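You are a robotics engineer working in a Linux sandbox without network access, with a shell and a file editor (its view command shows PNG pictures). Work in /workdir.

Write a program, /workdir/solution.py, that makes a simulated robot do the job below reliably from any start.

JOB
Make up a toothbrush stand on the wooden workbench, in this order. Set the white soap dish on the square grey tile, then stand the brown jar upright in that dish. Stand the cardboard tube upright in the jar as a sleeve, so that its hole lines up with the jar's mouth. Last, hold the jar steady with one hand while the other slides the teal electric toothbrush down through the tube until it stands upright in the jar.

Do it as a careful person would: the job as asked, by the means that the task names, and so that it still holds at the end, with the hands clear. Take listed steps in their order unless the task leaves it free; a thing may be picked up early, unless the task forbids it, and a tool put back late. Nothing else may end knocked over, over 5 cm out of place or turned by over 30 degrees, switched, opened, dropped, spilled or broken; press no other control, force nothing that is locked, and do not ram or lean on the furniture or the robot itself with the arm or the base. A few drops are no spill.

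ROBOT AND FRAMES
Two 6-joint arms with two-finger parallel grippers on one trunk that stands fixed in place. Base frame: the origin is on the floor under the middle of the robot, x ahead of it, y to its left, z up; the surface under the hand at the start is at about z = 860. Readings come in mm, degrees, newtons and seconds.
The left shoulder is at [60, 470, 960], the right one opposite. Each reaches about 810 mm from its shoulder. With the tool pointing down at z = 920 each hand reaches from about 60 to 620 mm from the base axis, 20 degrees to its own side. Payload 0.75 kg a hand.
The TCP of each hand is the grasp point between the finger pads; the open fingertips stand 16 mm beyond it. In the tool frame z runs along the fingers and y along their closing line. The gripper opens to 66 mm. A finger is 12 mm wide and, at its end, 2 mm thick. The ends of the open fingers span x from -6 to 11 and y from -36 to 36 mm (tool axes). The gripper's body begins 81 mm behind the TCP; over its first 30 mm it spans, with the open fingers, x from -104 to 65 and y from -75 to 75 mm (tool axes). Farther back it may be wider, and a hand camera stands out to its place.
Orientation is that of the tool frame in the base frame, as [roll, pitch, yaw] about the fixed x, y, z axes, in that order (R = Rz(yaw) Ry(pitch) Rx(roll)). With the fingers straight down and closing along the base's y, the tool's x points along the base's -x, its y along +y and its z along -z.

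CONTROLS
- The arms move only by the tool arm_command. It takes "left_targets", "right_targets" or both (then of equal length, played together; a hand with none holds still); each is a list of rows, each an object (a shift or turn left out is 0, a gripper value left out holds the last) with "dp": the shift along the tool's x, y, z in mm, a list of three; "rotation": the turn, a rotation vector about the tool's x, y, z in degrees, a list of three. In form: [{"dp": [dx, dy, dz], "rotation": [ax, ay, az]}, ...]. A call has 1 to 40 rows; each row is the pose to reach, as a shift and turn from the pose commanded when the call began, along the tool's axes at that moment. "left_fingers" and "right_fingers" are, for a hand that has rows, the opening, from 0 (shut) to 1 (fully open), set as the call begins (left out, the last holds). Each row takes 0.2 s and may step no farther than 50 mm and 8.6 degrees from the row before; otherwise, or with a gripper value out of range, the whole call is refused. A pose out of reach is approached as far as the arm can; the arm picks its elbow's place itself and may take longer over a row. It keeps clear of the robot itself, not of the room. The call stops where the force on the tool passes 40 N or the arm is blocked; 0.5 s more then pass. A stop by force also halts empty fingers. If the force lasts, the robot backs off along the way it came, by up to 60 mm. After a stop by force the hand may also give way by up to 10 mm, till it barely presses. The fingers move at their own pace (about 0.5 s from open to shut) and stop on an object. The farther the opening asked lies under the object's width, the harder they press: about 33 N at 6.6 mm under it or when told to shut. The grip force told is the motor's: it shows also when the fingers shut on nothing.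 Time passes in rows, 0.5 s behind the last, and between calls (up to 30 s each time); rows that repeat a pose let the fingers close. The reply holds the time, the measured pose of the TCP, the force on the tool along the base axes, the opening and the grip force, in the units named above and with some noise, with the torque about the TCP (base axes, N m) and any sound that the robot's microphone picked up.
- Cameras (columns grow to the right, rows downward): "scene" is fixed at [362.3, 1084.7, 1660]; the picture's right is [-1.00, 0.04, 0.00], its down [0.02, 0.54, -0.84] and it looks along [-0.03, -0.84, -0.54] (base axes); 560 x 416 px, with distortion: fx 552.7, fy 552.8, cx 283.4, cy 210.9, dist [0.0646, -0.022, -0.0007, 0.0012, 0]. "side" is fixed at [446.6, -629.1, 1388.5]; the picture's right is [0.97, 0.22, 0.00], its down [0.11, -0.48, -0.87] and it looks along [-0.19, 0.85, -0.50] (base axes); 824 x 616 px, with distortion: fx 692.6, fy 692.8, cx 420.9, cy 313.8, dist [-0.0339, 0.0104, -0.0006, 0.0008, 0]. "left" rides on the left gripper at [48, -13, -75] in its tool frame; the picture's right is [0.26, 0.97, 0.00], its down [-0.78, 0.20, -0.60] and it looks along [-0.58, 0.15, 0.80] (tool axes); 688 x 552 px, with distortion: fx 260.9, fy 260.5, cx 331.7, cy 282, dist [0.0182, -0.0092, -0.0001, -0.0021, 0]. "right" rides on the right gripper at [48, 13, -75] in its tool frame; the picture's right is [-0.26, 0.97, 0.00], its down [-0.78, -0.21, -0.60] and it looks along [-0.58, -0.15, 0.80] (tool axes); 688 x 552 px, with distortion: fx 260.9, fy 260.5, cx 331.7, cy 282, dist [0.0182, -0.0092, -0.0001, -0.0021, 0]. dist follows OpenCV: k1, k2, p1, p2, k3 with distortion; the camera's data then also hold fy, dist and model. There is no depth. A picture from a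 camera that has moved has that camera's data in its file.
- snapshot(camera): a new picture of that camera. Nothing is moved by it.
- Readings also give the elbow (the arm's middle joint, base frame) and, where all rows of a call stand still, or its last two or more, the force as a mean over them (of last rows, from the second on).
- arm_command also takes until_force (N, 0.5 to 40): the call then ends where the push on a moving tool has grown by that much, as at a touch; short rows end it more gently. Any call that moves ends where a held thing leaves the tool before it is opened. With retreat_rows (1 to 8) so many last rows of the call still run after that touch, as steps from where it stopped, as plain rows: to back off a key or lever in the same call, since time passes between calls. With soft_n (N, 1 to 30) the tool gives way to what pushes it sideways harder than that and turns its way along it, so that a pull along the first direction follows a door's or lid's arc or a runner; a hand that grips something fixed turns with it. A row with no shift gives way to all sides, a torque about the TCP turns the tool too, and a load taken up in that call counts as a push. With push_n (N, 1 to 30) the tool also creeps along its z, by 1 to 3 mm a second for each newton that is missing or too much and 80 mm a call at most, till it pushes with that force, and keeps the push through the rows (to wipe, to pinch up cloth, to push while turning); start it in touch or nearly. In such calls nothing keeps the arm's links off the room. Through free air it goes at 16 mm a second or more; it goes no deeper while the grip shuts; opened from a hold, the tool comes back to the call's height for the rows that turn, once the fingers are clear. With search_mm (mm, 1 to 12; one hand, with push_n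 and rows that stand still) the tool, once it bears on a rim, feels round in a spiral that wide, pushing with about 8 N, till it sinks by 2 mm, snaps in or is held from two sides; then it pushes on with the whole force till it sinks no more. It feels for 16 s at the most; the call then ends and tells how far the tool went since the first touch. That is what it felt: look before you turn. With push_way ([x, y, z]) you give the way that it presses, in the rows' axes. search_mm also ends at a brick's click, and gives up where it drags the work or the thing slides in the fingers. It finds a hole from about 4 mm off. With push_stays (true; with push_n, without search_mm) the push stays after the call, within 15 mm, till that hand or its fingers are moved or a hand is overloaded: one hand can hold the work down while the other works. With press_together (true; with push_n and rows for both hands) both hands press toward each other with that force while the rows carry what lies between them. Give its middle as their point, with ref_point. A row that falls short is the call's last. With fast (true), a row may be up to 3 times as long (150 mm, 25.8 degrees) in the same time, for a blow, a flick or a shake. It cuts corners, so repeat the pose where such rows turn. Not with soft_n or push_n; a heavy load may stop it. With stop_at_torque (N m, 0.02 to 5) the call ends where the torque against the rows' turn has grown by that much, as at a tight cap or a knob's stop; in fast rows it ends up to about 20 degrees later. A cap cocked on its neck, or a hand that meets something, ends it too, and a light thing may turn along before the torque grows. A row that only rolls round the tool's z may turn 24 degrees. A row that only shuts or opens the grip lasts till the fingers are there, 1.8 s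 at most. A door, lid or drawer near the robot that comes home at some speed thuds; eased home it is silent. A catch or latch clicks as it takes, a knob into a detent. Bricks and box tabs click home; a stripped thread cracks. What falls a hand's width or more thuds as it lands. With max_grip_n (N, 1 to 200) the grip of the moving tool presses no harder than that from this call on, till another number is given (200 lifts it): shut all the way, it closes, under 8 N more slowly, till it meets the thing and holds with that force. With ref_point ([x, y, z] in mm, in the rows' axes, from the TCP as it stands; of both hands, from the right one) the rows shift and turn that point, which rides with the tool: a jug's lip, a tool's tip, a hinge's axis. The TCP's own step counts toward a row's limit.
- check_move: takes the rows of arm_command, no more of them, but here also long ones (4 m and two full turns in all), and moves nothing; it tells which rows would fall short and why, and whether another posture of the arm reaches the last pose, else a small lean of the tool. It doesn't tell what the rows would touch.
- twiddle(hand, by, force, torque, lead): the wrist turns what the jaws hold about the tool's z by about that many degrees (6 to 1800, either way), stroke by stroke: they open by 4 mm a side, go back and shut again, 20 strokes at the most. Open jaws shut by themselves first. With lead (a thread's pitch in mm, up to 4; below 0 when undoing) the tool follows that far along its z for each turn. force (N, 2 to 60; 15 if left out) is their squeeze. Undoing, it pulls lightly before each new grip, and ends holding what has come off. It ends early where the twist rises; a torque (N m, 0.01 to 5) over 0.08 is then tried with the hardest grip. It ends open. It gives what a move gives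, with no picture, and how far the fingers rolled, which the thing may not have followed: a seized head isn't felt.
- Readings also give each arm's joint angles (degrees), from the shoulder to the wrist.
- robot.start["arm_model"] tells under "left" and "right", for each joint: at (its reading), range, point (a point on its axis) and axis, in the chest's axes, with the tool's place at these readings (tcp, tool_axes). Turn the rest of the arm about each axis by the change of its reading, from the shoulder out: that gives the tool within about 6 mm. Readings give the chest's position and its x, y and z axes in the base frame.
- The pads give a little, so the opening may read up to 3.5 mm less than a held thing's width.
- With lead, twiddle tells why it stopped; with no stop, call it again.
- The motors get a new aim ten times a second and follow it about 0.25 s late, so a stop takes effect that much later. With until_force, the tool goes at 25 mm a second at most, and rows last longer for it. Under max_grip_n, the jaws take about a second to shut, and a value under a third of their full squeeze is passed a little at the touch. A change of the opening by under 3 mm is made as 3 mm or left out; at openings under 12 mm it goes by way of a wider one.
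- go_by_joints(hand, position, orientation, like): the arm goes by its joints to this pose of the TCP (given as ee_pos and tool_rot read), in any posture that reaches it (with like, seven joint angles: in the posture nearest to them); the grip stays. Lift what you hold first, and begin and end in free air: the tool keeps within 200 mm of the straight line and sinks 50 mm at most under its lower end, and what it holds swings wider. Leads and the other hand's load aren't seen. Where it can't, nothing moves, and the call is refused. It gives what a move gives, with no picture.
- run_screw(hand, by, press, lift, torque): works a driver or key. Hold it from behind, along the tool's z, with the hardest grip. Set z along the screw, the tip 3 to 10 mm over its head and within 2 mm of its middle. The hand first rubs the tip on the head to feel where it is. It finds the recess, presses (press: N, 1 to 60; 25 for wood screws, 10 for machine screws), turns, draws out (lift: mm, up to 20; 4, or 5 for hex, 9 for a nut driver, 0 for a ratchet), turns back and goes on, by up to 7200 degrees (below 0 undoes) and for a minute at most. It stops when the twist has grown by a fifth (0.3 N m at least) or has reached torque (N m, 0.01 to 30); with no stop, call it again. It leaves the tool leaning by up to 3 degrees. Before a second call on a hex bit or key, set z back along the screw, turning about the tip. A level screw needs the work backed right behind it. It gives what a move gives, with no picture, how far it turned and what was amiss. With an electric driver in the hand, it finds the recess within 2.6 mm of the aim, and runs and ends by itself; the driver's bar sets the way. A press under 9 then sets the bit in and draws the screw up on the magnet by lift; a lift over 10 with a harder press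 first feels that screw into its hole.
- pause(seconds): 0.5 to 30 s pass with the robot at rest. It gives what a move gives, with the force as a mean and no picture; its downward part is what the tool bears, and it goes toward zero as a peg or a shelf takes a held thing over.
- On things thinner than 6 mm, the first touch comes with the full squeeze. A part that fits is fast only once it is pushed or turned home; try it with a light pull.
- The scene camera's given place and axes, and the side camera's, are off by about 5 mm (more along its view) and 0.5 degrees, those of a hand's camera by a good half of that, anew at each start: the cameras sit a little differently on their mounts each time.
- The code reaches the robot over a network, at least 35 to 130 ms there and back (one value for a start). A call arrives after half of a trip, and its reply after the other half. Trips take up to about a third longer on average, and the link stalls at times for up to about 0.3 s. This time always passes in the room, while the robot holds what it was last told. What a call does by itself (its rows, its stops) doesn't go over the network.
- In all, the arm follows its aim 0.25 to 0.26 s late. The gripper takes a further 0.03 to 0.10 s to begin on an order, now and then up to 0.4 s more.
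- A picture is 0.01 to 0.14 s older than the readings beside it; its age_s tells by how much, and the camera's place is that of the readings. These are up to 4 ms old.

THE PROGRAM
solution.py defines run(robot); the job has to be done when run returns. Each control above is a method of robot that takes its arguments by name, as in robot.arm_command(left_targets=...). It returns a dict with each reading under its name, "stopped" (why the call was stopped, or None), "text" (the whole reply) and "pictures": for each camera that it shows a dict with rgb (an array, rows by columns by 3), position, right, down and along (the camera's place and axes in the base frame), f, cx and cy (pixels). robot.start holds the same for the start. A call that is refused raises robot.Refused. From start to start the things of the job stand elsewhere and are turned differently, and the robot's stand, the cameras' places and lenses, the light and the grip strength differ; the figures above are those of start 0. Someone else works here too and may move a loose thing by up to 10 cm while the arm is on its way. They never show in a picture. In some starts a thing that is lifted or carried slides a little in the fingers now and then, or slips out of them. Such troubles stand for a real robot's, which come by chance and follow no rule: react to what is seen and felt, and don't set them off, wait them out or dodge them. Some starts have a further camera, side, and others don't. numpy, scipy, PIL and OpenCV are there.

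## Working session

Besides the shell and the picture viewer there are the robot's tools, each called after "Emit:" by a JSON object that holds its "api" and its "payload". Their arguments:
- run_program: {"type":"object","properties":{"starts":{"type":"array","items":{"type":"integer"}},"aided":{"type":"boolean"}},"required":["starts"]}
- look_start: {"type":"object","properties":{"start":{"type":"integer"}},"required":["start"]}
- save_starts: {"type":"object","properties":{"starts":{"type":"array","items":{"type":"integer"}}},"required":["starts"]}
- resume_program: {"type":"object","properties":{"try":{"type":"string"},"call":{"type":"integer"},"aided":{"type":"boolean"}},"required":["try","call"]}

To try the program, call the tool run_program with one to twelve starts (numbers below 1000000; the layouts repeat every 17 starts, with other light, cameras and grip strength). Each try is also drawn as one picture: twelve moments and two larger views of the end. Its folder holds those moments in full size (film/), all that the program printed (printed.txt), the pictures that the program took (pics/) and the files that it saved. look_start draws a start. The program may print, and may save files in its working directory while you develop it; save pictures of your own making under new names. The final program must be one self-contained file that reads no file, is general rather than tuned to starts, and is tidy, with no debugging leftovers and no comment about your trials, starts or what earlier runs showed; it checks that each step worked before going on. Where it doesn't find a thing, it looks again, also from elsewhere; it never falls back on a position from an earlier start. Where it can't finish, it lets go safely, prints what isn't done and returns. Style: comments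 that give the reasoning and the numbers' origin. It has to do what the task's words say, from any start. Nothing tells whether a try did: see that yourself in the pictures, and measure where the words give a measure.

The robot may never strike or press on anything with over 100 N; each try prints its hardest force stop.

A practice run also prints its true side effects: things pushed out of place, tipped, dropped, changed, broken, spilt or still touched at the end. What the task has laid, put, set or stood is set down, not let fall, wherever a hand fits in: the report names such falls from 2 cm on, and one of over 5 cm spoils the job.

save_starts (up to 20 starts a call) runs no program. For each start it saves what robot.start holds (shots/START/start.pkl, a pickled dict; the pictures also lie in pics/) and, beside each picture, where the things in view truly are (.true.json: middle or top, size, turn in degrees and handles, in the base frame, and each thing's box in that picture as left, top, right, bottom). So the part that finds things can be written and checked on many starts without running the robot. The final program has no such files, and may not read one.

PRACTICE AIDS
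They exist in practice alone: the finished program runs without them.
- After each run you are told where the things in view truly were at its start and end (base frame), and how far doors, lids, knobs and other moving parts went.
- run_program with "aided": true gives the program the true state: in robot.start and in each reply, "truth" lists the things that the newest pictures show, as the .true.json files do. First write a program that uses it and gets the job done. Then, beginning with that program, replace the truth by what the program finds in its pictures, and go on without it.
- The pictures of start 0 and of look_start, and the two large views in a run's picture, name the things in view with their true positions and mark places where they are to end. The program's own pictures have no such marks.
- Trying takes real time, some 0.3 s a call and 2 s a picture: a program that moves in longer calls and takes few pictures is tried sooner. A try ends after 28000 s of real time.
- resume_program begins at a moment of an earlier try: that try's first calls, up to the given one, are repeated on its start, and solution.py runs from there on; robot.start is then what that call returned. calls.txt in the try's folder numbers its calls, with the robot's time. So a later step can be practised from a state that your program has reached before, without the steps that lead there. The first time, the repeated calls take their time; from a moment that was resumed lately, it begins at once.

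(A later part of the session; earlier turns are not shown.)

```bash
cd /workdir && cat src/c_views.py
```

```text
# --------------------------------------------------------------------------------- pictures

LEVELS = 10000      # steps in which one unit of a colour's logarithm is stored
# One finger in the tool frame, y counted outwards from its pad, measured in the hand cameras'
# pictures: two convex parts that cover it, and its two long straight edges.
FINGER_PARTS = (
    np.array([(8, 0, 17), (-2, 0, 16), (-28, 7, -56), (19, 26, -39), (-28, 30, -56),
              (21, 7, -42)], float),
    np.array([(x, y, z) for y in (7, 44) for x, z in
              ((21, -40), (28, -50), (28, -57), (23, -68), (-19, -62), (-19, -85))], float))
FINGER_EDGES = (np.linspace((-3.3, 0.4, 11.3), (-26.6, 7.0, -52.5), 24),
                np.linspace((15.3, 17.5, -20.4), (8.7, 1.9, 13.7), 14))


def sample(image, pixels, outside=None):
    """Bilinear values of an image at a two-dimensional array of pixel positions."""
    border = {"borderMode": cv2.BORDER_REPLICATE} if outside is None else {"borderValue": outside}
    return cv2.remap(image, pixels.astype(np.float32), None, cv2.INTER_LINEAR, **border)


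class View:
    """A picture, and the pose from which it was truly taken."""

    def __init__(self, picture, arm):
        self.arm, self.given = arm, camera_pose(picture)
        self.focal, self.distortion = (picture["f"], picture["fy"]), picture["dist"]
        self.centre = picture["cx"], picture["cy"]
        # Logarithms make a contrast the same in light and in shade; 12 keeps black calm.  They
        # are kept as whole numbers, since some eighty views add up to much memory.
        smooth = cv2.GaussianBlur(np.float32(picture["rgb"]), (0, 0), 0.7)
        self.image = np.uint16(LEVELS * np.log(smooth + 12))
        self.wood = np.zeros(3)                                     # the bench's usual colour
        self.robot = np.zeros(self.image.shape[:2], np.uint8)       # 255 where the robot shows
        self.covered = self.robot.copy()                            # 255 where things show
        self.grain = self.slope = None
        if arm:
            self.q = arm.joints(self.given @ inv(arm.given_mount), 0 * arm.fault)
        self.pose = self.expected()

    def expected(self, change=0.0):
        """The pose according to the readings and to what is known of the arm's faults."""
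        if not self.arm:
            return self.given.copy()
        return self.arm.tool(self.q, self.arm.fault + change) @ self.arm.mount

    def colour(self, pixels, blur=0.0):
        image = cv2.GaussianBlur(self.image, (0, 0), blur) if blur else self.image
        return sample(image, pixels) / np.float32(LEVELS)

    def blocked(self, pixels):
        """Whether pixels lie outside the picture or on the robot."""
        return sample(self.robot, pixels, outside=255) > 0

    def local(self, points):
        return (points - self.pose[:3, 3]) @ self.pose[:3, :3]

    def pixels(self, local):
        """Pixels of points in the camera's frame, by OpenCV's lens model."""
        k1, k2, p1, p2, k3 = self.distortion
        depth = np.maximum(local[..., Z], 1.0)
        x, y = (local[..., X] / depth).clip(-6, 6), (local[..., Y] / depth).clip(-6, 6)
        r2 = np.minimum(x * x + y * y, 3.5)     # the model holds only within the picture
        radial = 1 + r2 * (k1 + r2 * (k2 + r2 * k3))
        bent = np.stack([x * radial + 2 * p1 * x * y + p2 * (r2 + 2 * x * x),
                         y * radial + 2 * p2 * x * y + p1 * (r2 + 2 * y * y)], -1)
        return bent * self.focal + self.centre

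    def project(self, points):
        return self.pixels(self.local(points))

    def blot(self, mask, local):
        """Mark the convex hull of points in the camera's frame."""
        local = local[local[:, Z] > 5]
        if len(local) > 2:
            cv2.fillConvexPoly(mask, cv2.convexHull(np.int32(self.pixels(local))), 255)

    def mask_robot(self, postures):
        """Mark the arms, given as {arm: (q, opening)}."""
        ball = unit(np.array([p for p in itertools.product((-1, 0, 1), repeat=3) if any(p)]))
        for arm, (q, width) in postures.items():
            centres, radii = arm.spheres(q, width)
            first = 0
            if arm is self.arm:
                first = 16      # the own hand has a finer model, and most of it is behind us
                for part, side in itertools.product(FINGER_PARTS, (-1, 1)):
                    points = (part + (0, width / 2, 0)) * (1, side, 1)
                    self.blot(self.robot, carry(inv(arm.mount), points))
            for centre, radius in zip(centres[first:], radii[first:]):
                self.blot(self.robot, self.local(centre + 1.15 * radius * ball))
        self.robot = cv2.dilate(self.robot, np.ones((7, 7), np.uint8))


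def fit_mount(arm, views):
    """Find how the camera sits on the hand, from the outlines of the open fingers.  In the mean
    of several pictures they stand dark against an even background."""
    image = np.mean([view.image.mean(2) for view in views], 0) / LEVELS
    edges = [((edge + (0, OPEN / 2, 0)) * (1, side, 1))[::side]
             for edge in FINGER_EDGES for side in (-1, 1)]
    sigma, change = np.array([2.5, 2.5, 2.5, .3, .3, .3]), np.zeros(6)

    def outline(step):
        return [views[0].pixels(carry(inv(nudge(arm.given_mount, step)), edge)) for edge in edges]

    for reach in (22, 14, 8, 5, 3):
        at = np.vstack(outline(change))
        out = np.vstack([unit(np.gradient(e, axis=0))[:, ::-1] * (-1, 1) for e in outline(change)])
        offsets = np.arange(-reach, reach + 0.1, 0.25)
        across = at[:, None] + offsets[:, None] * out[:, None]
        rise = sum(s * sample(image, across + 0.7 * s * out[:, None]) for s in (-1, 1))
        slope = np.transpose([((np.vstack(outline(change + e)) - at) * out).sum(1)
                              for e in np.eye(6)])
        step = np.zeros(6)
        for scale in (reach, reach / 3, max(0.5, reach / 8)):
            miss = offsets[rise.argmax(1)] - slope @ step
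            weight = (rise.max(1) > 0.05) / (1 + (miss / scale) ** 2) ** 2
            step += np.linalg.solve(slope.T * weight @ slope + np.diag(sigma ** -2),
                                    slope.T @ (weight * miss) - (change + step) / sigma ** 2)
        change += step
    arm.mount = nudge(arm.given_mount, change)


@functools.lru_cache(maxsize=None)
def bench_grid(cell):
    """Points `cell` mm apart on all of the bench that the arms can work over."""
    x, y = np.meshgrid(np.arange(190, 650, cell), np.arange(-500, 560, cell), indexing="ij")
    return np.stack([x, y, np.full_like(x, BENCH)], -1)


class Grain:
    """The wood's pattern in one view, laid flat on the bench with `cell` mm to a pixel."""

    def __init__(self, view, cell):
        self.view, self.cell, self.pose = view, cell, view.pose.copy()
        self.grid = bench_grid(cell)
        local = view.local(self.grid)
        pixels, height = view.pixels(local), self.pose[Z, 3] - BENCH
        colour = view.colour(pixels, blur=cell / 1.5 - 0.7)
        good = ~view.blocked(pixels) & (sample(view.covered, pixels) == 0) & (local[..., Z] > 30)
        # Seen at under 15 degrees, or with over 6 mm to a pixel, the grain is a smear.
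        good &= height > 0.25 * norm(local, axis=-1)
        good &= local[..., Z] ** 2 < 6 * view.focal[0] * height
        # Wood is redder than green and greener than blue; what is much less so is not wood.
        warmth = cv2.GaussianBlur(-np.diff(colour), (0, 0), 1.5)
        warm = good & (warmth > 0.12).all(-1)
        if warm.any():
            view.wood = np.median(colour[warm], 0)
        good &= (warmth > -np.diff(view.wood) * (0.6, 0.5)).all(-1) & (colour.mean(2) > 3.6)
        good = cv2.morphologyEx(np.uint8(good), cv2.MORPH_CLOSE, np.ones((7, 7), np.uint8))
        self.good = cv2.erode(good, np.ones((9, 9), np.uint8)) > 0
        good = np.float32(self.good)
        fine, broad = (cv2.GaussianBlur(colour[..., 1] * good, (0, 0), sigma)
                       / (cv2.GaussianBlur(good, (0, 0), sigma) + 1e-4) for sigma in (1, 4))
        self.pattern = np.tanh((fine - broad) / 0.06) * good

    def match(self, other, reach, half=14):
        """Patches found in both views within `reach` pixels: their rays in either camera, and
        a weight matrix for each, since a streak of grain tells its place only across itself."""
        shared = cv2.blur(np.float32(self.good & other.good), (2 * half + 1,) * 2)
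        wide, found = half + reach, []
        for i, j in itertools.product(*(range(wide, n - wide, half + 4) for n in shared.shape)):
            if shared[i, j] < 0.7:
                continue
            score = cv2.matchTemplate(
                other.pattern[i - wide:i + wide + 1, j - wide:j + wide + 1],
                self.pattern[i - half:i + half + 1, j - half:j + half + 1], cv2.TM_CCOEFF_NORMED)
            a, b = np.unravel_index(score.argmax(), score.shape)
            if score[a, b] < 0.6 or min(a, b) < 1 or max(a, b) == 2 * reach:
                continue
            s = score[a - 1:a + 2, b - 1:b + 2]
            mixed = (s[0, 2] + s[2, 0] - s[0, 0] - s[2, 2]) / 4
            bend = np.array([[2 * s[1, 1] - s[0, 1] - s[2, 1], mixed],
                             [mixed, 2 * s[1, 1] - s[1, 0] - s[1, 2]]])
            if np.linalg.eigvalsh(bend)[0] < 0.004:
                continue
            peak = np.linalg.solve(bend, [s[2, 1] - s[0, 1], s[1, 2] - s[1, 0]]).clip(-2, 2) / 2
            spread = inv(bend * 6 / (1.05 - s[1, 1])) + 0.08 * np.eye(2)
            found.append((self.grid[i, j], np.r_[peak + (a - reach, b - reach), 0] * self.cell,
                          np.linalg.cholesky(inv(spread)).T / self.cell))
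        if len(found) < 4:
            return []
        points, moved, weights = map(np.array, zip(*found))
        return [(self.view, carry(inv(self.pose), points),
                 other.view, carry(inv(other.pose), points + moved), weights)]


def on_bench(view, rays):
    """Where rays of a view meet the bench, and how that changes with a nudge of the view."""
    rays = rays @ view.pose[:3, :3].T
    rays = rays * (BENCH - view.pose[Z, 3]) / rays[:, Z:]
    slide = (np.eye(3) - rays[:, :, None] / rays[:, Z:, None] * (0, 0, 1))[:, :2]
    swing = np.radians(np.cross(rays[:, None], np.eye(3)))
    return (view.pose[:3, 3] + rays)[:, :2], np.concatenate([slide, slide @ swing], -1)


class Calibration:
    """One least-squares problem for the poses of all views and the faults of both arms."""

    def __init__(self, arms, views):
        self.arms, self.views = arms, list(views)
        # From coarse to fine: at first a hand's picture may lie 50 mm off on the bench.
        for cell, reach in ((3.0, 18), (1.5, 12), (1.5, 5), (1.5, 3)):
            for view in views:
                view.grain = Grain(view, cell)
            self.links = [link for a, b in itertools.combinations(views, 2)
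                          for link in a.grain.match(b.grain, reach)]
            self.adjust(np.geomspace(2 * reach, 1.5, 7))

    def add(self, view):
        """Locate a new view against the five that share most wood with it."""
        self.views.append(view)
        earlier = self.links
        for reach in (7, 3):
            view.grain = Grain(view, 1.5)
            others = sorted(self.views[:-1], key=lambda v: -(v.grain.good & view.grain.good).sum())
            fresh = [link for v in others[:5] for link in v.grain.match(view.grain, reach)]
            self.links = earlier + fresh
            self.adjust((1.5, 1.5), (2 * reach, reach), len(earlier))

    def adjust(self, scales, new_scales=None, first_new=np.inf):
        """Gauss-Newton steps; a patch that misses by more than `scale` sigma fades out."""
        count = len(FAULT_SIGMA)
        slot = {arm: np.arange(count) + count * k for k, arm in enumerate(self.arms)}
        slot.update({view: np.arange(6) + 6 * k + 2 * count for k, view in enumerate(self.views)})
        for scale, new_scale in zip(scales, new_scales or scales):
            size = 2 * count + 6 * len(self.views)
            normal, pull = np.zeros((size, size)), np.zeros(size)

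            def term(owners, slope, miss):
                index = np.concatenate([slot[owner] for owner in owners])
                normal[np.ix_(index, index)] += slope.T @ slope
                pull[index] -= slope.T @ miss

            for arm in self.arms:
                term([arm], np.diag(1 / FAULT_SIGMA), arm.fault / FAULT_SIGMA)
            for view in self.views:
                expected = view.expected()
                if not view.arm:    # the fixed cameras are given to about 5 mm and half a degree
                    sigma = np.repeat([5, 0.4], 3)
                    term([view], np.diag(1 / sigma), gap(view.pose, expected) / sigma)
                    continue
                if view.slope is None:
                    view.slope = np.transpose([gap(view.expected(e), expected)
                                               for e in np.eye(count)])
                sigma = np.repeat([0.4, 0.08], 3)       # what the arm's model leaves unexplained
                term([view, view.arm], np.c_[np.eye(6), -view.slope] / sigma[:, None],
                     gap(view.pose, expected) / sigma)
            for k, (a, rays_a, b, rays_b, weights) in enumerate(self.links):
                (at_a, slope_a), (at_b, slope_b) = on_bench(a, rays_a), on_bench(b, rays_b)
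                miss = weights @ (at_a - at_b)[:, :, None]
                limit = new_scale if k >= first_new else scale
                # 0.4, because patches overlap and each view is used in several pairs.
                trust = 0.4 / (1 + (miss ** 2).sum(1, keepdims=True) / limit ** 2)
                slope = weights @ np.concatenate([slope_a, -slope_b], -1)
                term([a, b], (trust * slope).reshape(-1, 12), (trust * miss).ravel())
            step = np.linalg.solve(normal, pull)
            for arm in self.arms:
                arm.fault += step[slot[arm]]
            for view in self.views:
                view.pose[:] = nudge(view.pose, step[slot[view]])
```

```bash
cd /workdir && cat src/d_things.py
```

```text
# ----------------------------------------------------------------------------------- things

# Weights on the logarithms of red, green and blue that tell a surface from the wood around it.
GREY, WHITE, DARK, TEAL = (-.6, 0, 1), (0, 0, .8), (-.33, -.33, -.33), (-1, .8, .2)
LABEL = (1, -.8, -.2)   # the brush's orange band, against its teal
ANY = (0, 0, 0)     # jar and tube have the wood's colour: any change marks their outline
# Depths inside a patch's border that are compared: a patch differs from what lies outside it,
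# a frame (the shadow round a lying tube) from what lies on both sides of it.
PATCH, FRAME = [(7, -8)], [(0, 13), (0, -13)]
CLEAR_EDGE = 0.08   # a step of 8 % in colour; grain and noise mostly stay under half of that
# How far a fit may move a pose (one sigma; shift along and turn about the base's axes).
RESTING = np.array([30, 30, 0.1, 0.03, 0.03, 20])
NUDGED = np.array([2, 2, 0.1, 0.03, 0.03, 2])
LEANING = np.array([5, 5, 2, 4, 4, 4])
HELD = np.array([2, 2, 3, 4, 4, 4])


class Thing:
    """An upright shape whose every level section is a rectangle `core` (half sides; zero for
    a round thing) grown by the radius that `profile` gives for that height.

    rims: (height, radius, side, front, contrast) of edges that show.  An edge is seen from
        above its plane (side 1), below it (-1) or both (0); with `front`, only on the wall
        that faces the camera.  `contrast` weighs the colour inside it against that outside.
    stances: (tipped, height, half sides, contrast) of the patch that the thing makes in a view
        from above, for each way in which it can rest on the bench.
    """

    def __init__(self, name, core, profile, rims, stances, flank=None, floor=None):
        self.name, self.core, self.rims, self.stances = name, np.array(core, float), rims, stances
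        self.levels, self.radii = np.transpose(profile).astype(float)
        self.height, self.flank, self.floor = self.levels[-1], flank, floor
        self.pose = None        # of the middle of its foot, z along its axis
        self.place = None       # where its middle was last known to be
        self.views = []         # the views taken since it last moved
        self.missing = True     # whether it has to be searched for

    def radius(self, z):
        return np.interp(z, self.levels, self.radii)

    def middle(self, pose=None):
        return (self.pose if pose is None else pose)[:3] @ (0, 0, self.height / 2, 1)

    def top(self):
        return self.pose[:3] @ (0, 0, self.height, 1)

    def seen(self, pose, views):
        self.pose, self.views, self.missing = pose, list(views), False
        self.place = self.middle()

    def strayed(self, points):
        """Level distance from its last known place."""
        return 0 * points[..., X] if self.place is None else norm((points - self.place)[..., :2], axis=-1)

    def ring(self, z, radius):
        """Points round a level section, and the outward direction at each."""
        angles = np.radians(np.arange(5, 360, 10))
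        out = np.c_[np.cos(angles), np.sin(angles), 0 * angles]
        corners = np.sign(out) * (*self.core, 0)
        if self.core.any():
            sides = np.array([(1, 0, 0), (0, 1, 0), (-1, 0, 0), (0, -1, 0)])
            along = np.linspace(-0.9, 0.9, 12)[:, None]
            bends = slice(1, 9 if radius else 0, 3)
            corners, out = map(np.vstack, zip(*[part for k, side in enumerate(sides) for part in (
                ((side + along * sides[(k + 1) % 4]) * (*self.core, 0), np.tile(side, (12, 1))),
                (corners[9 * k:][bends], out[9 * k:][bends]))]))
        return corners + radius * out + (0, 0, z), out

    def hull(self, pose, margin=0.0):
        """Points all over the wall."""
        levels = np.linspace(-margin, self.height + margin, 2 + int(self.height / 25))
        return carry(pose, np.vstack([self.ring(z, self.radius(z) + margin)[0][::2] for z in levels]))

    def wall_distance(self, local):
        """Level distance of points in the thing's frame from its wall; negative inside."""
        beyond = np.abs(local[..., :2]) - self.core
        return (norm(np.maximum(beyond, 0), axis=-1) + np.minimum(beyond.max(-1), 0)
                - self.radius(local[..., Z]))

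    def distance(self, points):
        """Distance of points from the thing, taken as solid."""
        local = carry(inv(self.pose), points)
        along = np.maximum(local[..., Z] - self.height, -local[..., Z])
        return np.hypot(np.maximum(self.wall_distance(local), 0), np.maximum(along, 0))

    def hides(self, points, eye):
        """Whether the line of sight to each point passes through this thing's wall."""
        sight, length = unit(eye - points), norm(eye - points, axis=1, keepdims=True)
        nearest = ((self.middle() - points) * sight).sum(1, keepdims=True)
        steps = np.clip(nearest + np.arange(-120, 121, 4.0), 3, length)
        local = carry(inv(self.pose), points[:, None] + steps[..., None] * sight[:, None])
        level = (local[..., Z] > -2) & (local[..., Z] < self.height + 2)
        distance = np.where(level, self.wall_distance(local), np.nan)
        return (distance[:, 1:] * distance[:, :-1] < 0).any(1) | (np.abs(distance) < 2).any(1)

    def outline(self, eye):
        """Strips of edge that show from an eye in the thing's frame: points, the direction of
        the edge and the outward direction at each, and the contrast."""
        for z, radius, side, front, contrast in self.rims:
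            points, out = self.ring(z, radius)
            flare = (self.radius(z + 3) - self.radius(z - 3)) / 6
            seen = (unit(eye - points) * (out - (0, 0, flare))).sum(1) > (0.1 if front else -9)
            if side * unit(eye - (0, 0, z))[Z] > 0.1 or not side:
                yield points[seen], np.cross((0, 0, 1), out[seen]), out[seen], contrast
        if self.flank is not None:
            # Where the line of sight grazes a round wall: cos = (r + r' dz) / distance.
            z = np.arange(5, min(self.height - 3, 190), 4.0)
            radius, flare = self.radius(z), (self.radius(z + 2) - self.radius(z - 2)) / 4
            cosine = (radius + flare * (eye[Z] - z)) / max(norm(eye[:2]), 1e-6)
            z, radius, flare, cosine = (v[np.abs(cosine) < 0.95] for v in (z, radius, flare, cosine))
            for side in (-1, 1):
                angle = np.arctan2(eye[Y], eye[X]) + side * np.arccos(cosine)
                out = np.c_[np.cos(angle), np.sin(angle), -flare]
                points = np.c_[radius[:, None] * out[:, :2], z]
                yield points, np.cross(out, eye - points), out, self.flank

    def edges(self, view, pose, reach, others):
        """Look for the outline in a view, up to `reach` mm to either side.  For each point in
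        sight: its place, the direction across the edge, the offset at which the edge lies,
        the edge's strength, and the size of a pixel there."""
        eye = view.pose[:3, 3]
        strips = [s for s in self.outline(carry(inv(pose), eye[None])[0]) if len(s[0])]
        if not strips:
            return np.zeros((0, 9))
        points, along, out = (np.vstack([s[k] for s in strips]) for k in range(3))
        contrast = np.vstack([np.tile(s[3], (len(s[0]), 1)) for s in strips])
        across = unit(np.cross(along, carry(inv(pose), eye[None]) - points))
        across = across * np.sign((across * out).sum(1, keepdims=True)) @ pose[:3, :3].T
        points = carry(pose, points)
        depth = view.local(points)[:, Z]
        pixel = np.maximum(depth, 1) / view.focal[0]
        offsets = np.maximum(reach, 2.5 * pixel)[:, None] * np.linspace(-1, 1, 41)
        half = np.maximum(pixel, reach / 16)[:, None]
        inner, outer = (view.project(points[:, None] + (offsets + side * half)[..., None]
                                     * across[:, None]) for side in (-1, 1))
        change = view.colour(inner) - view.colour(outer)
        # An outline runs on from point to point, which grain and noise don't.
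        joined = (norm(np.diff(points, axis=0), axis=1) < 14)[:, None, None]
        mixed = change.copy()
        mixed[1:] += joined * (change[:-1] - change[1:]) / 3
        mixed[:-1] += joined * (change[1:] - change[:-1]) / 3
        strength = np.where(contrast.any(1)[:, None], (mixed * contrast[:, None]).sum(-1),
                            norm(mixed, axis=-1) / np.sqrt(3))
        peaks = strength[:, 1:-1] * (strength[:, 1:-1] >= np.maximum(strength[:, 2:], strength[:, :-2]))
        best = 1 + (np.sqrt(peaks.clip(0)) * (1 - 0.4 * np.linspace(-1, 1, 39) ** 2)).argmax(1)
        rows = np.arange(len(points))
        blocked = view.blocked(inner) | view.blocked(outer)
        seen = (depth > 35) & ~blocked[rows, best] & ~blocked[:, 20]
        for other in others:
            if seen.any():
                seen[seen] = ~other.hides(points[seen], eye)
        return np.c_[points, across, offsets[rows, best], peaks[rows, best - 1], pixel][seen]

    def fit(self, views, pose, sigma, others, pivot=None, reaches=(7, 4, 2.5, 1.5)):
        """Lay the outline on the views, starting from a pose and turning about a pivot.
        Returns the share of the outline that lies on an edge, and the pose."""
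        start = frame = shift(*(self.middle(pose) if pivot is None else pivot))
        inside = inv(start) @ pose
        # Facets and blur make a thing look some 0.5 mm wider or narrower.  Each view may swell
        # and taper the outline by that much, or the width would be taken for distance.
        sigma = np.r_[sigma, [0.5] * 2 * len(views)]
        for reach in reaches:
            found = [self.edges(view, frame @ inside, reach, others) for view in views]
            source = np.repeat(np.eye(len(views)), [len(rows) for rows in found], axis=0)
            points, across, rest = np.split(np.vstack(found), (3, 6), axis=1)
            offset, strength, pixel = rest.T
            level = 2 * carry(inv(frame @ inside), points)[:, Z:] / self.height - 1
            slope = np.c_[across, np.radians(np.cross(points - frame[:3, 3], across)),
                          source, source * level]
            noise = np.hypot(0.6 * pixel, 0.4)      # 0.4 mm for the view's own place
            so_far, step = np.pad(gap(frame, start), (0, 2 * len(views))), np.zeros(len(sigma))
            for scale in np.geomspace(1.5 * reach, max(1.2, reach / 3), 4):
                miss = offset - slope @ step
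                weight = (0.3 * np.clip(strength / CLEAR_EDGE, 0, 1) ** 2
                          / (1 + (miss / noise / scale) ** 2) ** 2 / noise ** 2)
                step += np.linalg.solve(slope.T * weight @ slope + np.diag(sigma ** -2.0),
                                        slope.T @ (weight * miss) - (so_far + step) / sigma ** 2)
            frame = nudge(frame, step[:6])
        return self.support(views, frame @ inside, others)[0], frame @ inside

    def support(self, views, pose, others):
        """Share of the outline in sight that lies on a clear edge (a scrap of outline counts
        less), and how many of its points are in sight."""
        offset, strength, pixel = np.vstack([self.edges(view, pose, 4, others)
                                             for view in views])[:, 6:].T
        hits = np.clip(strength / CLEAR_EDGE, 0, 1) * (np.abs(offset) < np.hypot(0.8 * pixel, 0.8))
        return hits.sum() / (len(hits) + 8), len(hits)

    def proposals(self, views, stance, others, count=6):
        """Poses at which the views, merged at the thing's height, show a patch of its size."""
        tipped, height, (long, short), contrast, strips = stance
        cell = 3.0
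        x, y = np.meshgrid(np.arange(130, 680, cell), np.arange(-480, 640, cell), indexing="ij")
        grid = np.stack([x, y, np.full_like(x, BENCH + height)], -1)
        total, weights = np.zeros(grid.shape), np.full(x.shape + (1,), 1e-6)
        for view in views:
            local = view.local(grid)
            pixels = view.pixels(local)
            good = ~view.blocked(pixels) & (local[..., Z] > 30)
            if good.any():
                colour = view.colour(pixels)
                steep = good * ((view.pose[Z, 3] - BENCH - height) / norm(local, axis=-1)) ** 2
                total += steep[..., None] * (colour - view.wood)
                weights += steep[..., None]
        merged = np.float32(total / weights @ contrast)
        span = np.arange(-int(1.5 * long / cell) - 4, int(1.5 * long / cell) + 5) * cell
        headings = np.arange(0, 90 if long == short else 180, 7.5)
        scores = []
        for heading in np.radians(headings):
            u = span[:, None] * np.cos(heading) + span * np.sin(heading)
            v = span * np.cos(heading) - span[:, None] * np.sin(heading)
            sides = []
            for depth, along, width in ((long - u, v, short), (long + u, v, short),
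                                        (short - v, u, long), (short + v, u, long)):
                for pair in strips:
                    a, b = ((np.abs(along) < 0.8 * width) & (np.abs(depth - d) < 4.5) for d in pair)
                    sides.append(cv2.filter2D(merged, -1, a / a.sum() - b / b.sum()))
            scores.append(np.min(sides, 0) + 0.3 * np.mean(np.minimum(sides, 0.4), 0))
        best, heading = np.max(scores, 0), headings[np.argmax(scores, 0)]
        best[(x < 190) | (x > 620) | (self.strayed(grid) > 400)] = -np.inf
        for other in others if tipped else ():
            best[other.distance(grid - (0, 0, height)) < (other.height > 10) * 15.0] = -np.inf
        for _ in range(count):
            at = np.unravel_index(best.argmax(), best.shape)
            best[np.hypot(x - x[at], y - y[at]) < 25] = -np.inf
            pose = shift(x[at], y[at], BENCH) @ turn(Z, heading[at])
            if not tipped:
                yield pose
                continue
            # A patch doesn't tell the ends apart, and a stubby one not even the sides.
            for way in range(0, 360, 180 if long > 1.5 * short else 45):
                yield pose @ turn(Z, way) @ shift(-long, 0, self.radii.max()) @ turn(Y, 90)


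def job_things():
    """The five things, as measured in calibrated pictures."""
    return (
        Thing("tile", (74, 74), [(0, 0), (8, 0)], [(7.6, 0.2, 1, False, GREY)],
              [(False, 8, (74, 74), GREY, PATCH)], floor=8),
        Thing("dish", (38.6, 22.6), [(0, 9), (3, 10.5), (21, 17)],
              [(20.6, 17.1, 1, False, WHITE), (3.4, 10.3, 1, True, WHITE)],
              [(False, 21, (55, 39), WHITE, PATCH)], floor=4),
        Thing("jar", (0, 0), [(0, 29.7), (30, 31.5), (58, 32.8), (75, 28.3)],
              [(75, 25.5, 1, False, DARK), (0, 29.7, 1, True, ANY)],
              [(False, 75, (25, 25), DARK, PATCH), (True, 24, (38, 32), DARK, FRAME)],
              ANY, floor=4),
        Thing("tube", (0, 0), [(0, 20.6), (90, 20.6)],
              [(90, 19.4, 1, False, DARK), (0, 19.4, -1, False, DARK),
               (90, 20.6, -1, True, ANY), (0, 20.6, 1, True, ANY)],
              [(True, 16, (45, 22), DARK, FRAME), (False, 90, (19, 19), DARK, PATCH)], ANY),
        Thing("brush", (0, 0),
              [(0, 13.9), (40, 14), (60, 13.5), (100, 13.2), (110, 12.5), (125, 10.4),
               (140, 6.8), (150, 3.6), (195, 2.9), (197, 8), (222, 8)],
              [(2, 13.6, 1, True, TEAL), (29, 14.2, 1, True, LABEL), (46, 14.2, 1, True, TEAL),
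               (29, 14.2, -1, True, TEAL), (46, 14.2, -1, True, LABEL)],
              [(False, 55, (14, 14), TEAL, PATCH), (True, 14, (65, 13), TEAL, [(0, -13)])], TEAL))
```

```bash
cd /workdir && cat src/e_bench.py
```

```text
# ---------------------------------------------------------------------- looking and travelling

# Right-hand poses (x, y, z, heading, tilt, roll) for the first look round; the left hand mirrors
# them.  They are 55 mm above the tallest thing and vary every joint, to show each one's fault.
SURVEY = ((310, -330, 1150, 40, 5, 0), (380, -200, 1150, -5, 5, 0), (300, -60, 1150, 50, 20, 0),
          (430, -130, 1155, 20, 40, -130), (440, -150, 1155, 65, 40, 130))
# Share of an outline that lies on edges: true places give 0.55 to 0.95, others up to 0.5.
FOUND, SURE = 0.5, 0.6
FAST, SLOW = 34, 5  # mm a row, through free air and close to a thing


def end_on(sight, tool):
    """A held thing swings about the fingers' closing line, which shows only to a camera that
    looks along that line.  This is the cost of looking across it instead."""
    along = (unit(sight * (1, 1, 0)) * tool[..., :3, Y]).sum(-1)
    return 3 * (1 - along ** 2) ** 2


class Bench:
    """What is known of the bench, and ways to move over it without touching anything."""

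    def __init__(self, robot):
        self.robot = robot
        self.left, self.right = self.arms = Arm(robot, "left"), Arm(robot, "right")
        self.tile, self.dish, self.jar, self.tube, self.brush = self.things = job_things()
        self.fixed = [name for name in robot.start["pictures"] if name not in ("left", "right")]
        self.fixed_poses, self.calibration = {}, None

    def other(self, arm):
        return self.right if arm is self.left else self.left

    def known(self, *but):
        return [thing for thing in self.things if thing.pose is not None and thing not in but]

    def postures(self):
        return {arm: (arm.q, arm.width) for arm in self.arms}

    def picture(self, camera):
        """A new view from an arm or from a fixed camera (given by name)."""
        arm = camera if camera in self.arms else None
        name = arm.name if arm else camera
        return View(self.robot.snapshot(camera=name)["pictures"][name], arm)

    def survey(self):
        """Look over the bench with every camera, calibrate, and find the things."""
        taken = [(self.picture(arm), self.postures()) for arm in self.arms]
        for arm in self.arms:
            arm.resume(raised=5)
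            arm.follow([PARKED], FAST)
        for name in self.fixed:
            taken.append((self.picture(name), self.postures()))
            self.fixed_poses[name] = taken[-1][0].pose
        for arm in self.arms:
            for q in self.lookouts(arm):
                arm.follow([q], FAST)
                taken.append((self.picture(arm), self.postures()))
            arm.follow([PARKED], FAST)
            fit_mount(arm, [view for view, _ in taken if view.arm is arm])
        views = [view for view, _ in taken]
        for view, postures in taken:
            view.pose[:] = view.expected()
            view.mask_robot(postures)
        self.calibration = Calibration(self.arms, views)
        # The tube is the hardest to tell from the wood, so the others are found first.
        for thing in (self.tile, self.dish, self.jar, self.brush, self.tube):
            self.search(thing, views)

    @staticmethod
    def lookouts(arm):
        s = arm.side
        return [arm.joints(shift(x, s * y, z) @ attitude(s * heading, tilt, s * roll))
                for x, y, z, heading, tilt, roll in SURVEY]

    def look(self, *cameras):
        """New, located views from these cameras."""
        views = [self.picture(camera) for camera in cameras]
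        for camera, view in zip(cameras, views):
            view.mask_robot(self.postures())
            for thing in self.known(self.tile):
                view.blot(view.covered, view.local(thing.hull(thing.pose, 6)))
            if view.arm:
                view.arm.q = view.q
                self.calibration.add(view)
            else:
                view.pose = self.fixed_poses[camera]
                Grain(view, 3.0)
        return views

    def ground(self, point, thing):
        """Height of what a thing would rest on at this point: the bench or an earlier thing."""
        beneath = [other for other in self.things[:self.things.index(thing)]
                   if other.pose is not None and other.floor and lean(other.pose) < 10
                   and other.wall_distance(carry(inv(other.pose), point[None] * (1, 1, 0)
                                                 + (0, 0, other.pose[Z, 3])))[0] < 0]
        return max([BENCH] + [other.pose[Z, 3] + other.floor for other in beneath])

    def search(self, thing, views, enough=FOUND):
        """Look for a thing all over the bench in these views; tell whether it was found."""
        others, wide, fits = self.known(thing), (10, 6, 3.5, 2), []

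        def attempt(start, sigma, doubt):
            share, pose = thing.fit(views, start, sigma, others, reaches=wide)
            # Nobody moves a thing by over 100 mm, and it seldom rolls much farther.
            far = max(thing.strayed(thing.middle(pose)) - 100, 0) / 1500
            fits.append((share - doubt - far, doubt, pose))
            fits.sort(key=lambda fit: -fit[0])

        # Its usual stance comes first; any other needs better proof.
        for k, stance in enumerate(thing.stances):
            if not fits or fits[0][0] < SURE:
                for pose in thing.proposals(views, stance, others):
                    rise = self.ground(thing.middle(pose), thing) - BENCH
                    attempt(shift(0, 0, rise) @ pose, RESTING, 0.1 * k)
        # It may also lie partly on something, or lean where it was.  A fit that is free to tilt
        # has to be clearly the better one.
        for _, doubt, pose in fits[:3] + [(0, 0, thing.pose)] * (thing.pose is not None):
            attempt(pose, LEANING, doubt + 0.08)
        score, _, pose = fits[0]
        note("search", thing.name, np.array([f[0] for f in fits])[:4] * 100, round(score, 2), thing.middle(pose), int(lean(pose)), _T(thing))
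        if score > enough:
            thing.seen(pose, views)
        return score > enough

    def find(self, thing):
        """Search for a thing in fresh views, from more and more places."""
        for arm in self.arms:
            if arm.idle():
                self.travel(arm, PARKED)
        views = self.look(*self.arms, *self.fixed)
        for arm in self.arms:
            if self.search(thing, views, SURE):
                return
            if arm.idle():
                for q in self.lookouts(arm)[:3]:
                    if self.clearance(arm, q) > 25:
                        self.travel(arm, q)
                        views += self.look(arm)
                self.travel(arm, PARKED)
        if not self.search(thing, views):
            raise Setback(f"the {thing.name} is nowhere to be seen")

    def review(self, views, *needed):
        """Check the resting things against new views, and refine the place of those needed
        next.  One that should show and doesn't has been moved, and is searched for."""
        for thing in self.known(*(arm.load for arm in self.arms)):
            others = self.known(thing)
            before, in_sight = thing.support(views, thing.pose, others)
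            if thing.missing or in_sight < (25 if thing in needed else 60):
                continue
            share, pose = thing.fit(views, thing.pose, NUDGED, others)
            if thing in needed or share < .5: note("review", thing.name, round(before, 2), round(share, 2), in_sight, gap(pose, thing.pose)[:2])
            if share < 0.35:
                if not self.search(thing, views, SURE) and (thing in needed or share < 0.22):
                    thing.missing = True
                    raise Setback(f"the {thing.name} is not where it was")
            elif before < 0.7 * share and share > FOUND:
                thing.seen(pose, views)
            elif thing in needed:
                views_since = thing.views[-10:] + views
                thing.seen(thing.fit(views_since, thing.pose, NUDGED, others, reaches=(3, 1.5))[1],
                           views_since)

    def clearances(self, arm, q, width=None, touch=(), against=None):
        """Distances of an arm and its load from each obstacle (last axis) at joint vectors q.
        Fingers and load may come close to the things in `touch`, and then also to the bench.
        `against` gives postures of the other arm to reckon with, instead of its present one."""
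        centres, radii = arm.spheres(q, arm.width if width is None else width)
        working = np.arange(len(radii)) < 8
        if arm.load:
            load = carry(arm.tool(q), arm.load.hull(arm.grip)[::2])
            centres = np.concatenate([centres, load], -2)
            radii, working = (np.pad(v, (0, load.shape[-2]), constant_values=c)
                              for v, c in ((radii, 0), (working, True)))
        exempt = np.where(working, np.inf, 0)
        x, z = centres[..., X], centres[..., Z] - BENCH
        # Soaps up to 20 mm high lie beyond x = 500, and machines stand beyond x = 620.
        rooms = [z, np.hypot(np.maximum(500 - x, 0), np.maximum(z - 20, 0))]
        rooms = [room + (exempt if touch else 0) for room in rooms] + [np.maximum(620 - x, z - 390)]
        rooms += [thing.distance(centres) + (exempt if thing in touch else 0)
                  for thing in self.known(arm.load)]
        other = self.other(arm)
        for posture in [other.q] if against is None else against:
            rooms.append(np.min([norm(centres - centre, axis=-1) - radius for centre, radius
                                 in zip(*other.spheres(posture, other.width))], 0))
        return np.stack([(room - radii).min(-1) for room in rooms], -1)

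    def clearance(self, *how):
        return self.clearances(*how).min(-1)

    def strain(self, arm, poses, *how):
        """How bad tool poses are: infinite where out of reach or too tight, else growing near
        a joint's limit, a singularity or an obstacle.  `how` is passed on to clearance()."""
        q = arm.joints(poses)
        # A plan keeps a reserve of 2 degrees and 3 mm for how the thing comes to sit in the hand.
        slack, least = (1, 0) if arm.load else (-1, 3)
        fine = within_range(q, slack)
        margin = np.minimum(q[fine] - LOWEST, HIGHEST - q[fine])
        room = self.clearance(arm, q[fine], *how)
        cost = np.full(fine.shape, np.inf)
        cost[fine] = ((np.maximum(1 - margin / (10, 10, 12, 20, 25, 15), 0) ** 2).sum(-1)
                      + (np.maximum(35 - room, 0) / 20) ** 2 + np.where(room < least, np.inf, 0))
        return cost

    def travel(self, arm, goal):
        """Go to a joint vector by the shortest of a family of detours that keeps 30 mm clear.
        What is closer than that at either end has to be left behind by 1 mm in 5."""
        ends = np.array([arm.q, goal])
        poses, at_ends = arm.tool(ends), self.clearances(arm, ends) - 3
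        inward = unit((arm.shoulder[:3, 3] - poses[:, :3, 3]) * (1, 1, 0))
        routes = [ends, np.array([arm.q, PARKED, goal])]
        for back, up in itertools.product((0, 60, 130, 220), (0, 30, 70, 130, 200, 260)):
            via = arm.joints(shift(*(back * inward + (0, 0, up)).T) @ poses).clip(LOWEST, HIGHEST)
            routes += [np.array([arm.q, *part, goal]) for part in (via[:1], via[1:], via)]
        routes.sort(key=lambda way: norm(np.diff(arm.tool(way)[:, :3, 3], axis=0), axis=1).sum())
        best, most = None, -np.inf
        for route in routes:
            path = np.vstack([np.linspace(a, b, 3 + int(np.abs(b - a) @ (6, 6, 4, 2, 2, 1) / 15))
                              for a, b in zip(route, route[1:])])
            away = norm(arm.tool(path)[:, None, :3, 3] - poses[:, :3, 3], axis=-1)
            rooms = self.clearances(arm, path)
            spare = (rooms - np.minimum(30, (at_ends + away[..., None] / 5).min(1))).min()
            if spare > most and (rooms > np.minimum(12, at_ends.min(0))).all():
                best, most = route, spare
            if most >= 0:
                break
        note("travel", arm.name, round(most, 1), quiet=True) if most < 0 else 0
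        if best is None:
            raise Setback(f"there is no clear way for the {arm.name} arm")
        arm.follow(best[1:], 0.7 * FAST if arm.load else FAST)

    def watch(self, arm, point, against):
        """Bring an idle arm's camera to bear on a point, well clear of the postures that the
        other arm is going to take."""
        heading, tilt, distance, roll = combinations(
            range(0, 360, 15), (10, 25, 40, 55), (230, 290, 360, 450), (0, 180))
        # The point is put 17 degrees above the picture's middle, where no finger hides it.
        poses = attitude(heading, tilt, roll)
        sight = (poses @ arm.mount @ shift(0, -0.29 * distance, 0.96 * distance))[:, :3, 3]
        poses[:, :3, 3] = point - sight
        q, eyes = arm.joints(poses), (poses @ arm.mount)[:, :3, 3]
        lines = point + np.linspace(0.25, 1, 8)[:, None, None] * (eyes - point)
        centres, radii = self.other(arm).spheres(against[-1], OPEN)
        free = (norm(lines[..., None, :] - centres, axis=-1) - radii).min((0, 2))
        room = self.clearance(arm, q, OPEN, (), against)
        cost = (self.strain(arm, poses) + distance / 150
                + 6 * (unit(eyes - point)[:, Z] - 0.65) ** 2       # best from 40 degrees up
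                + end_on(eyes - point, self.other(arm).tool(against[-1]))
                + (np.maximum(35 - free, 0) / 15) ** 2 + (np.maximum(90 - room, 0) / 25) ** 2)
        note("watch", round(cost.min(), 1), q[cost.argmin()], quiet=True)
        self.travel(arm, q[cost.argmin()] if cost.min() < 12 else PARKED)
```

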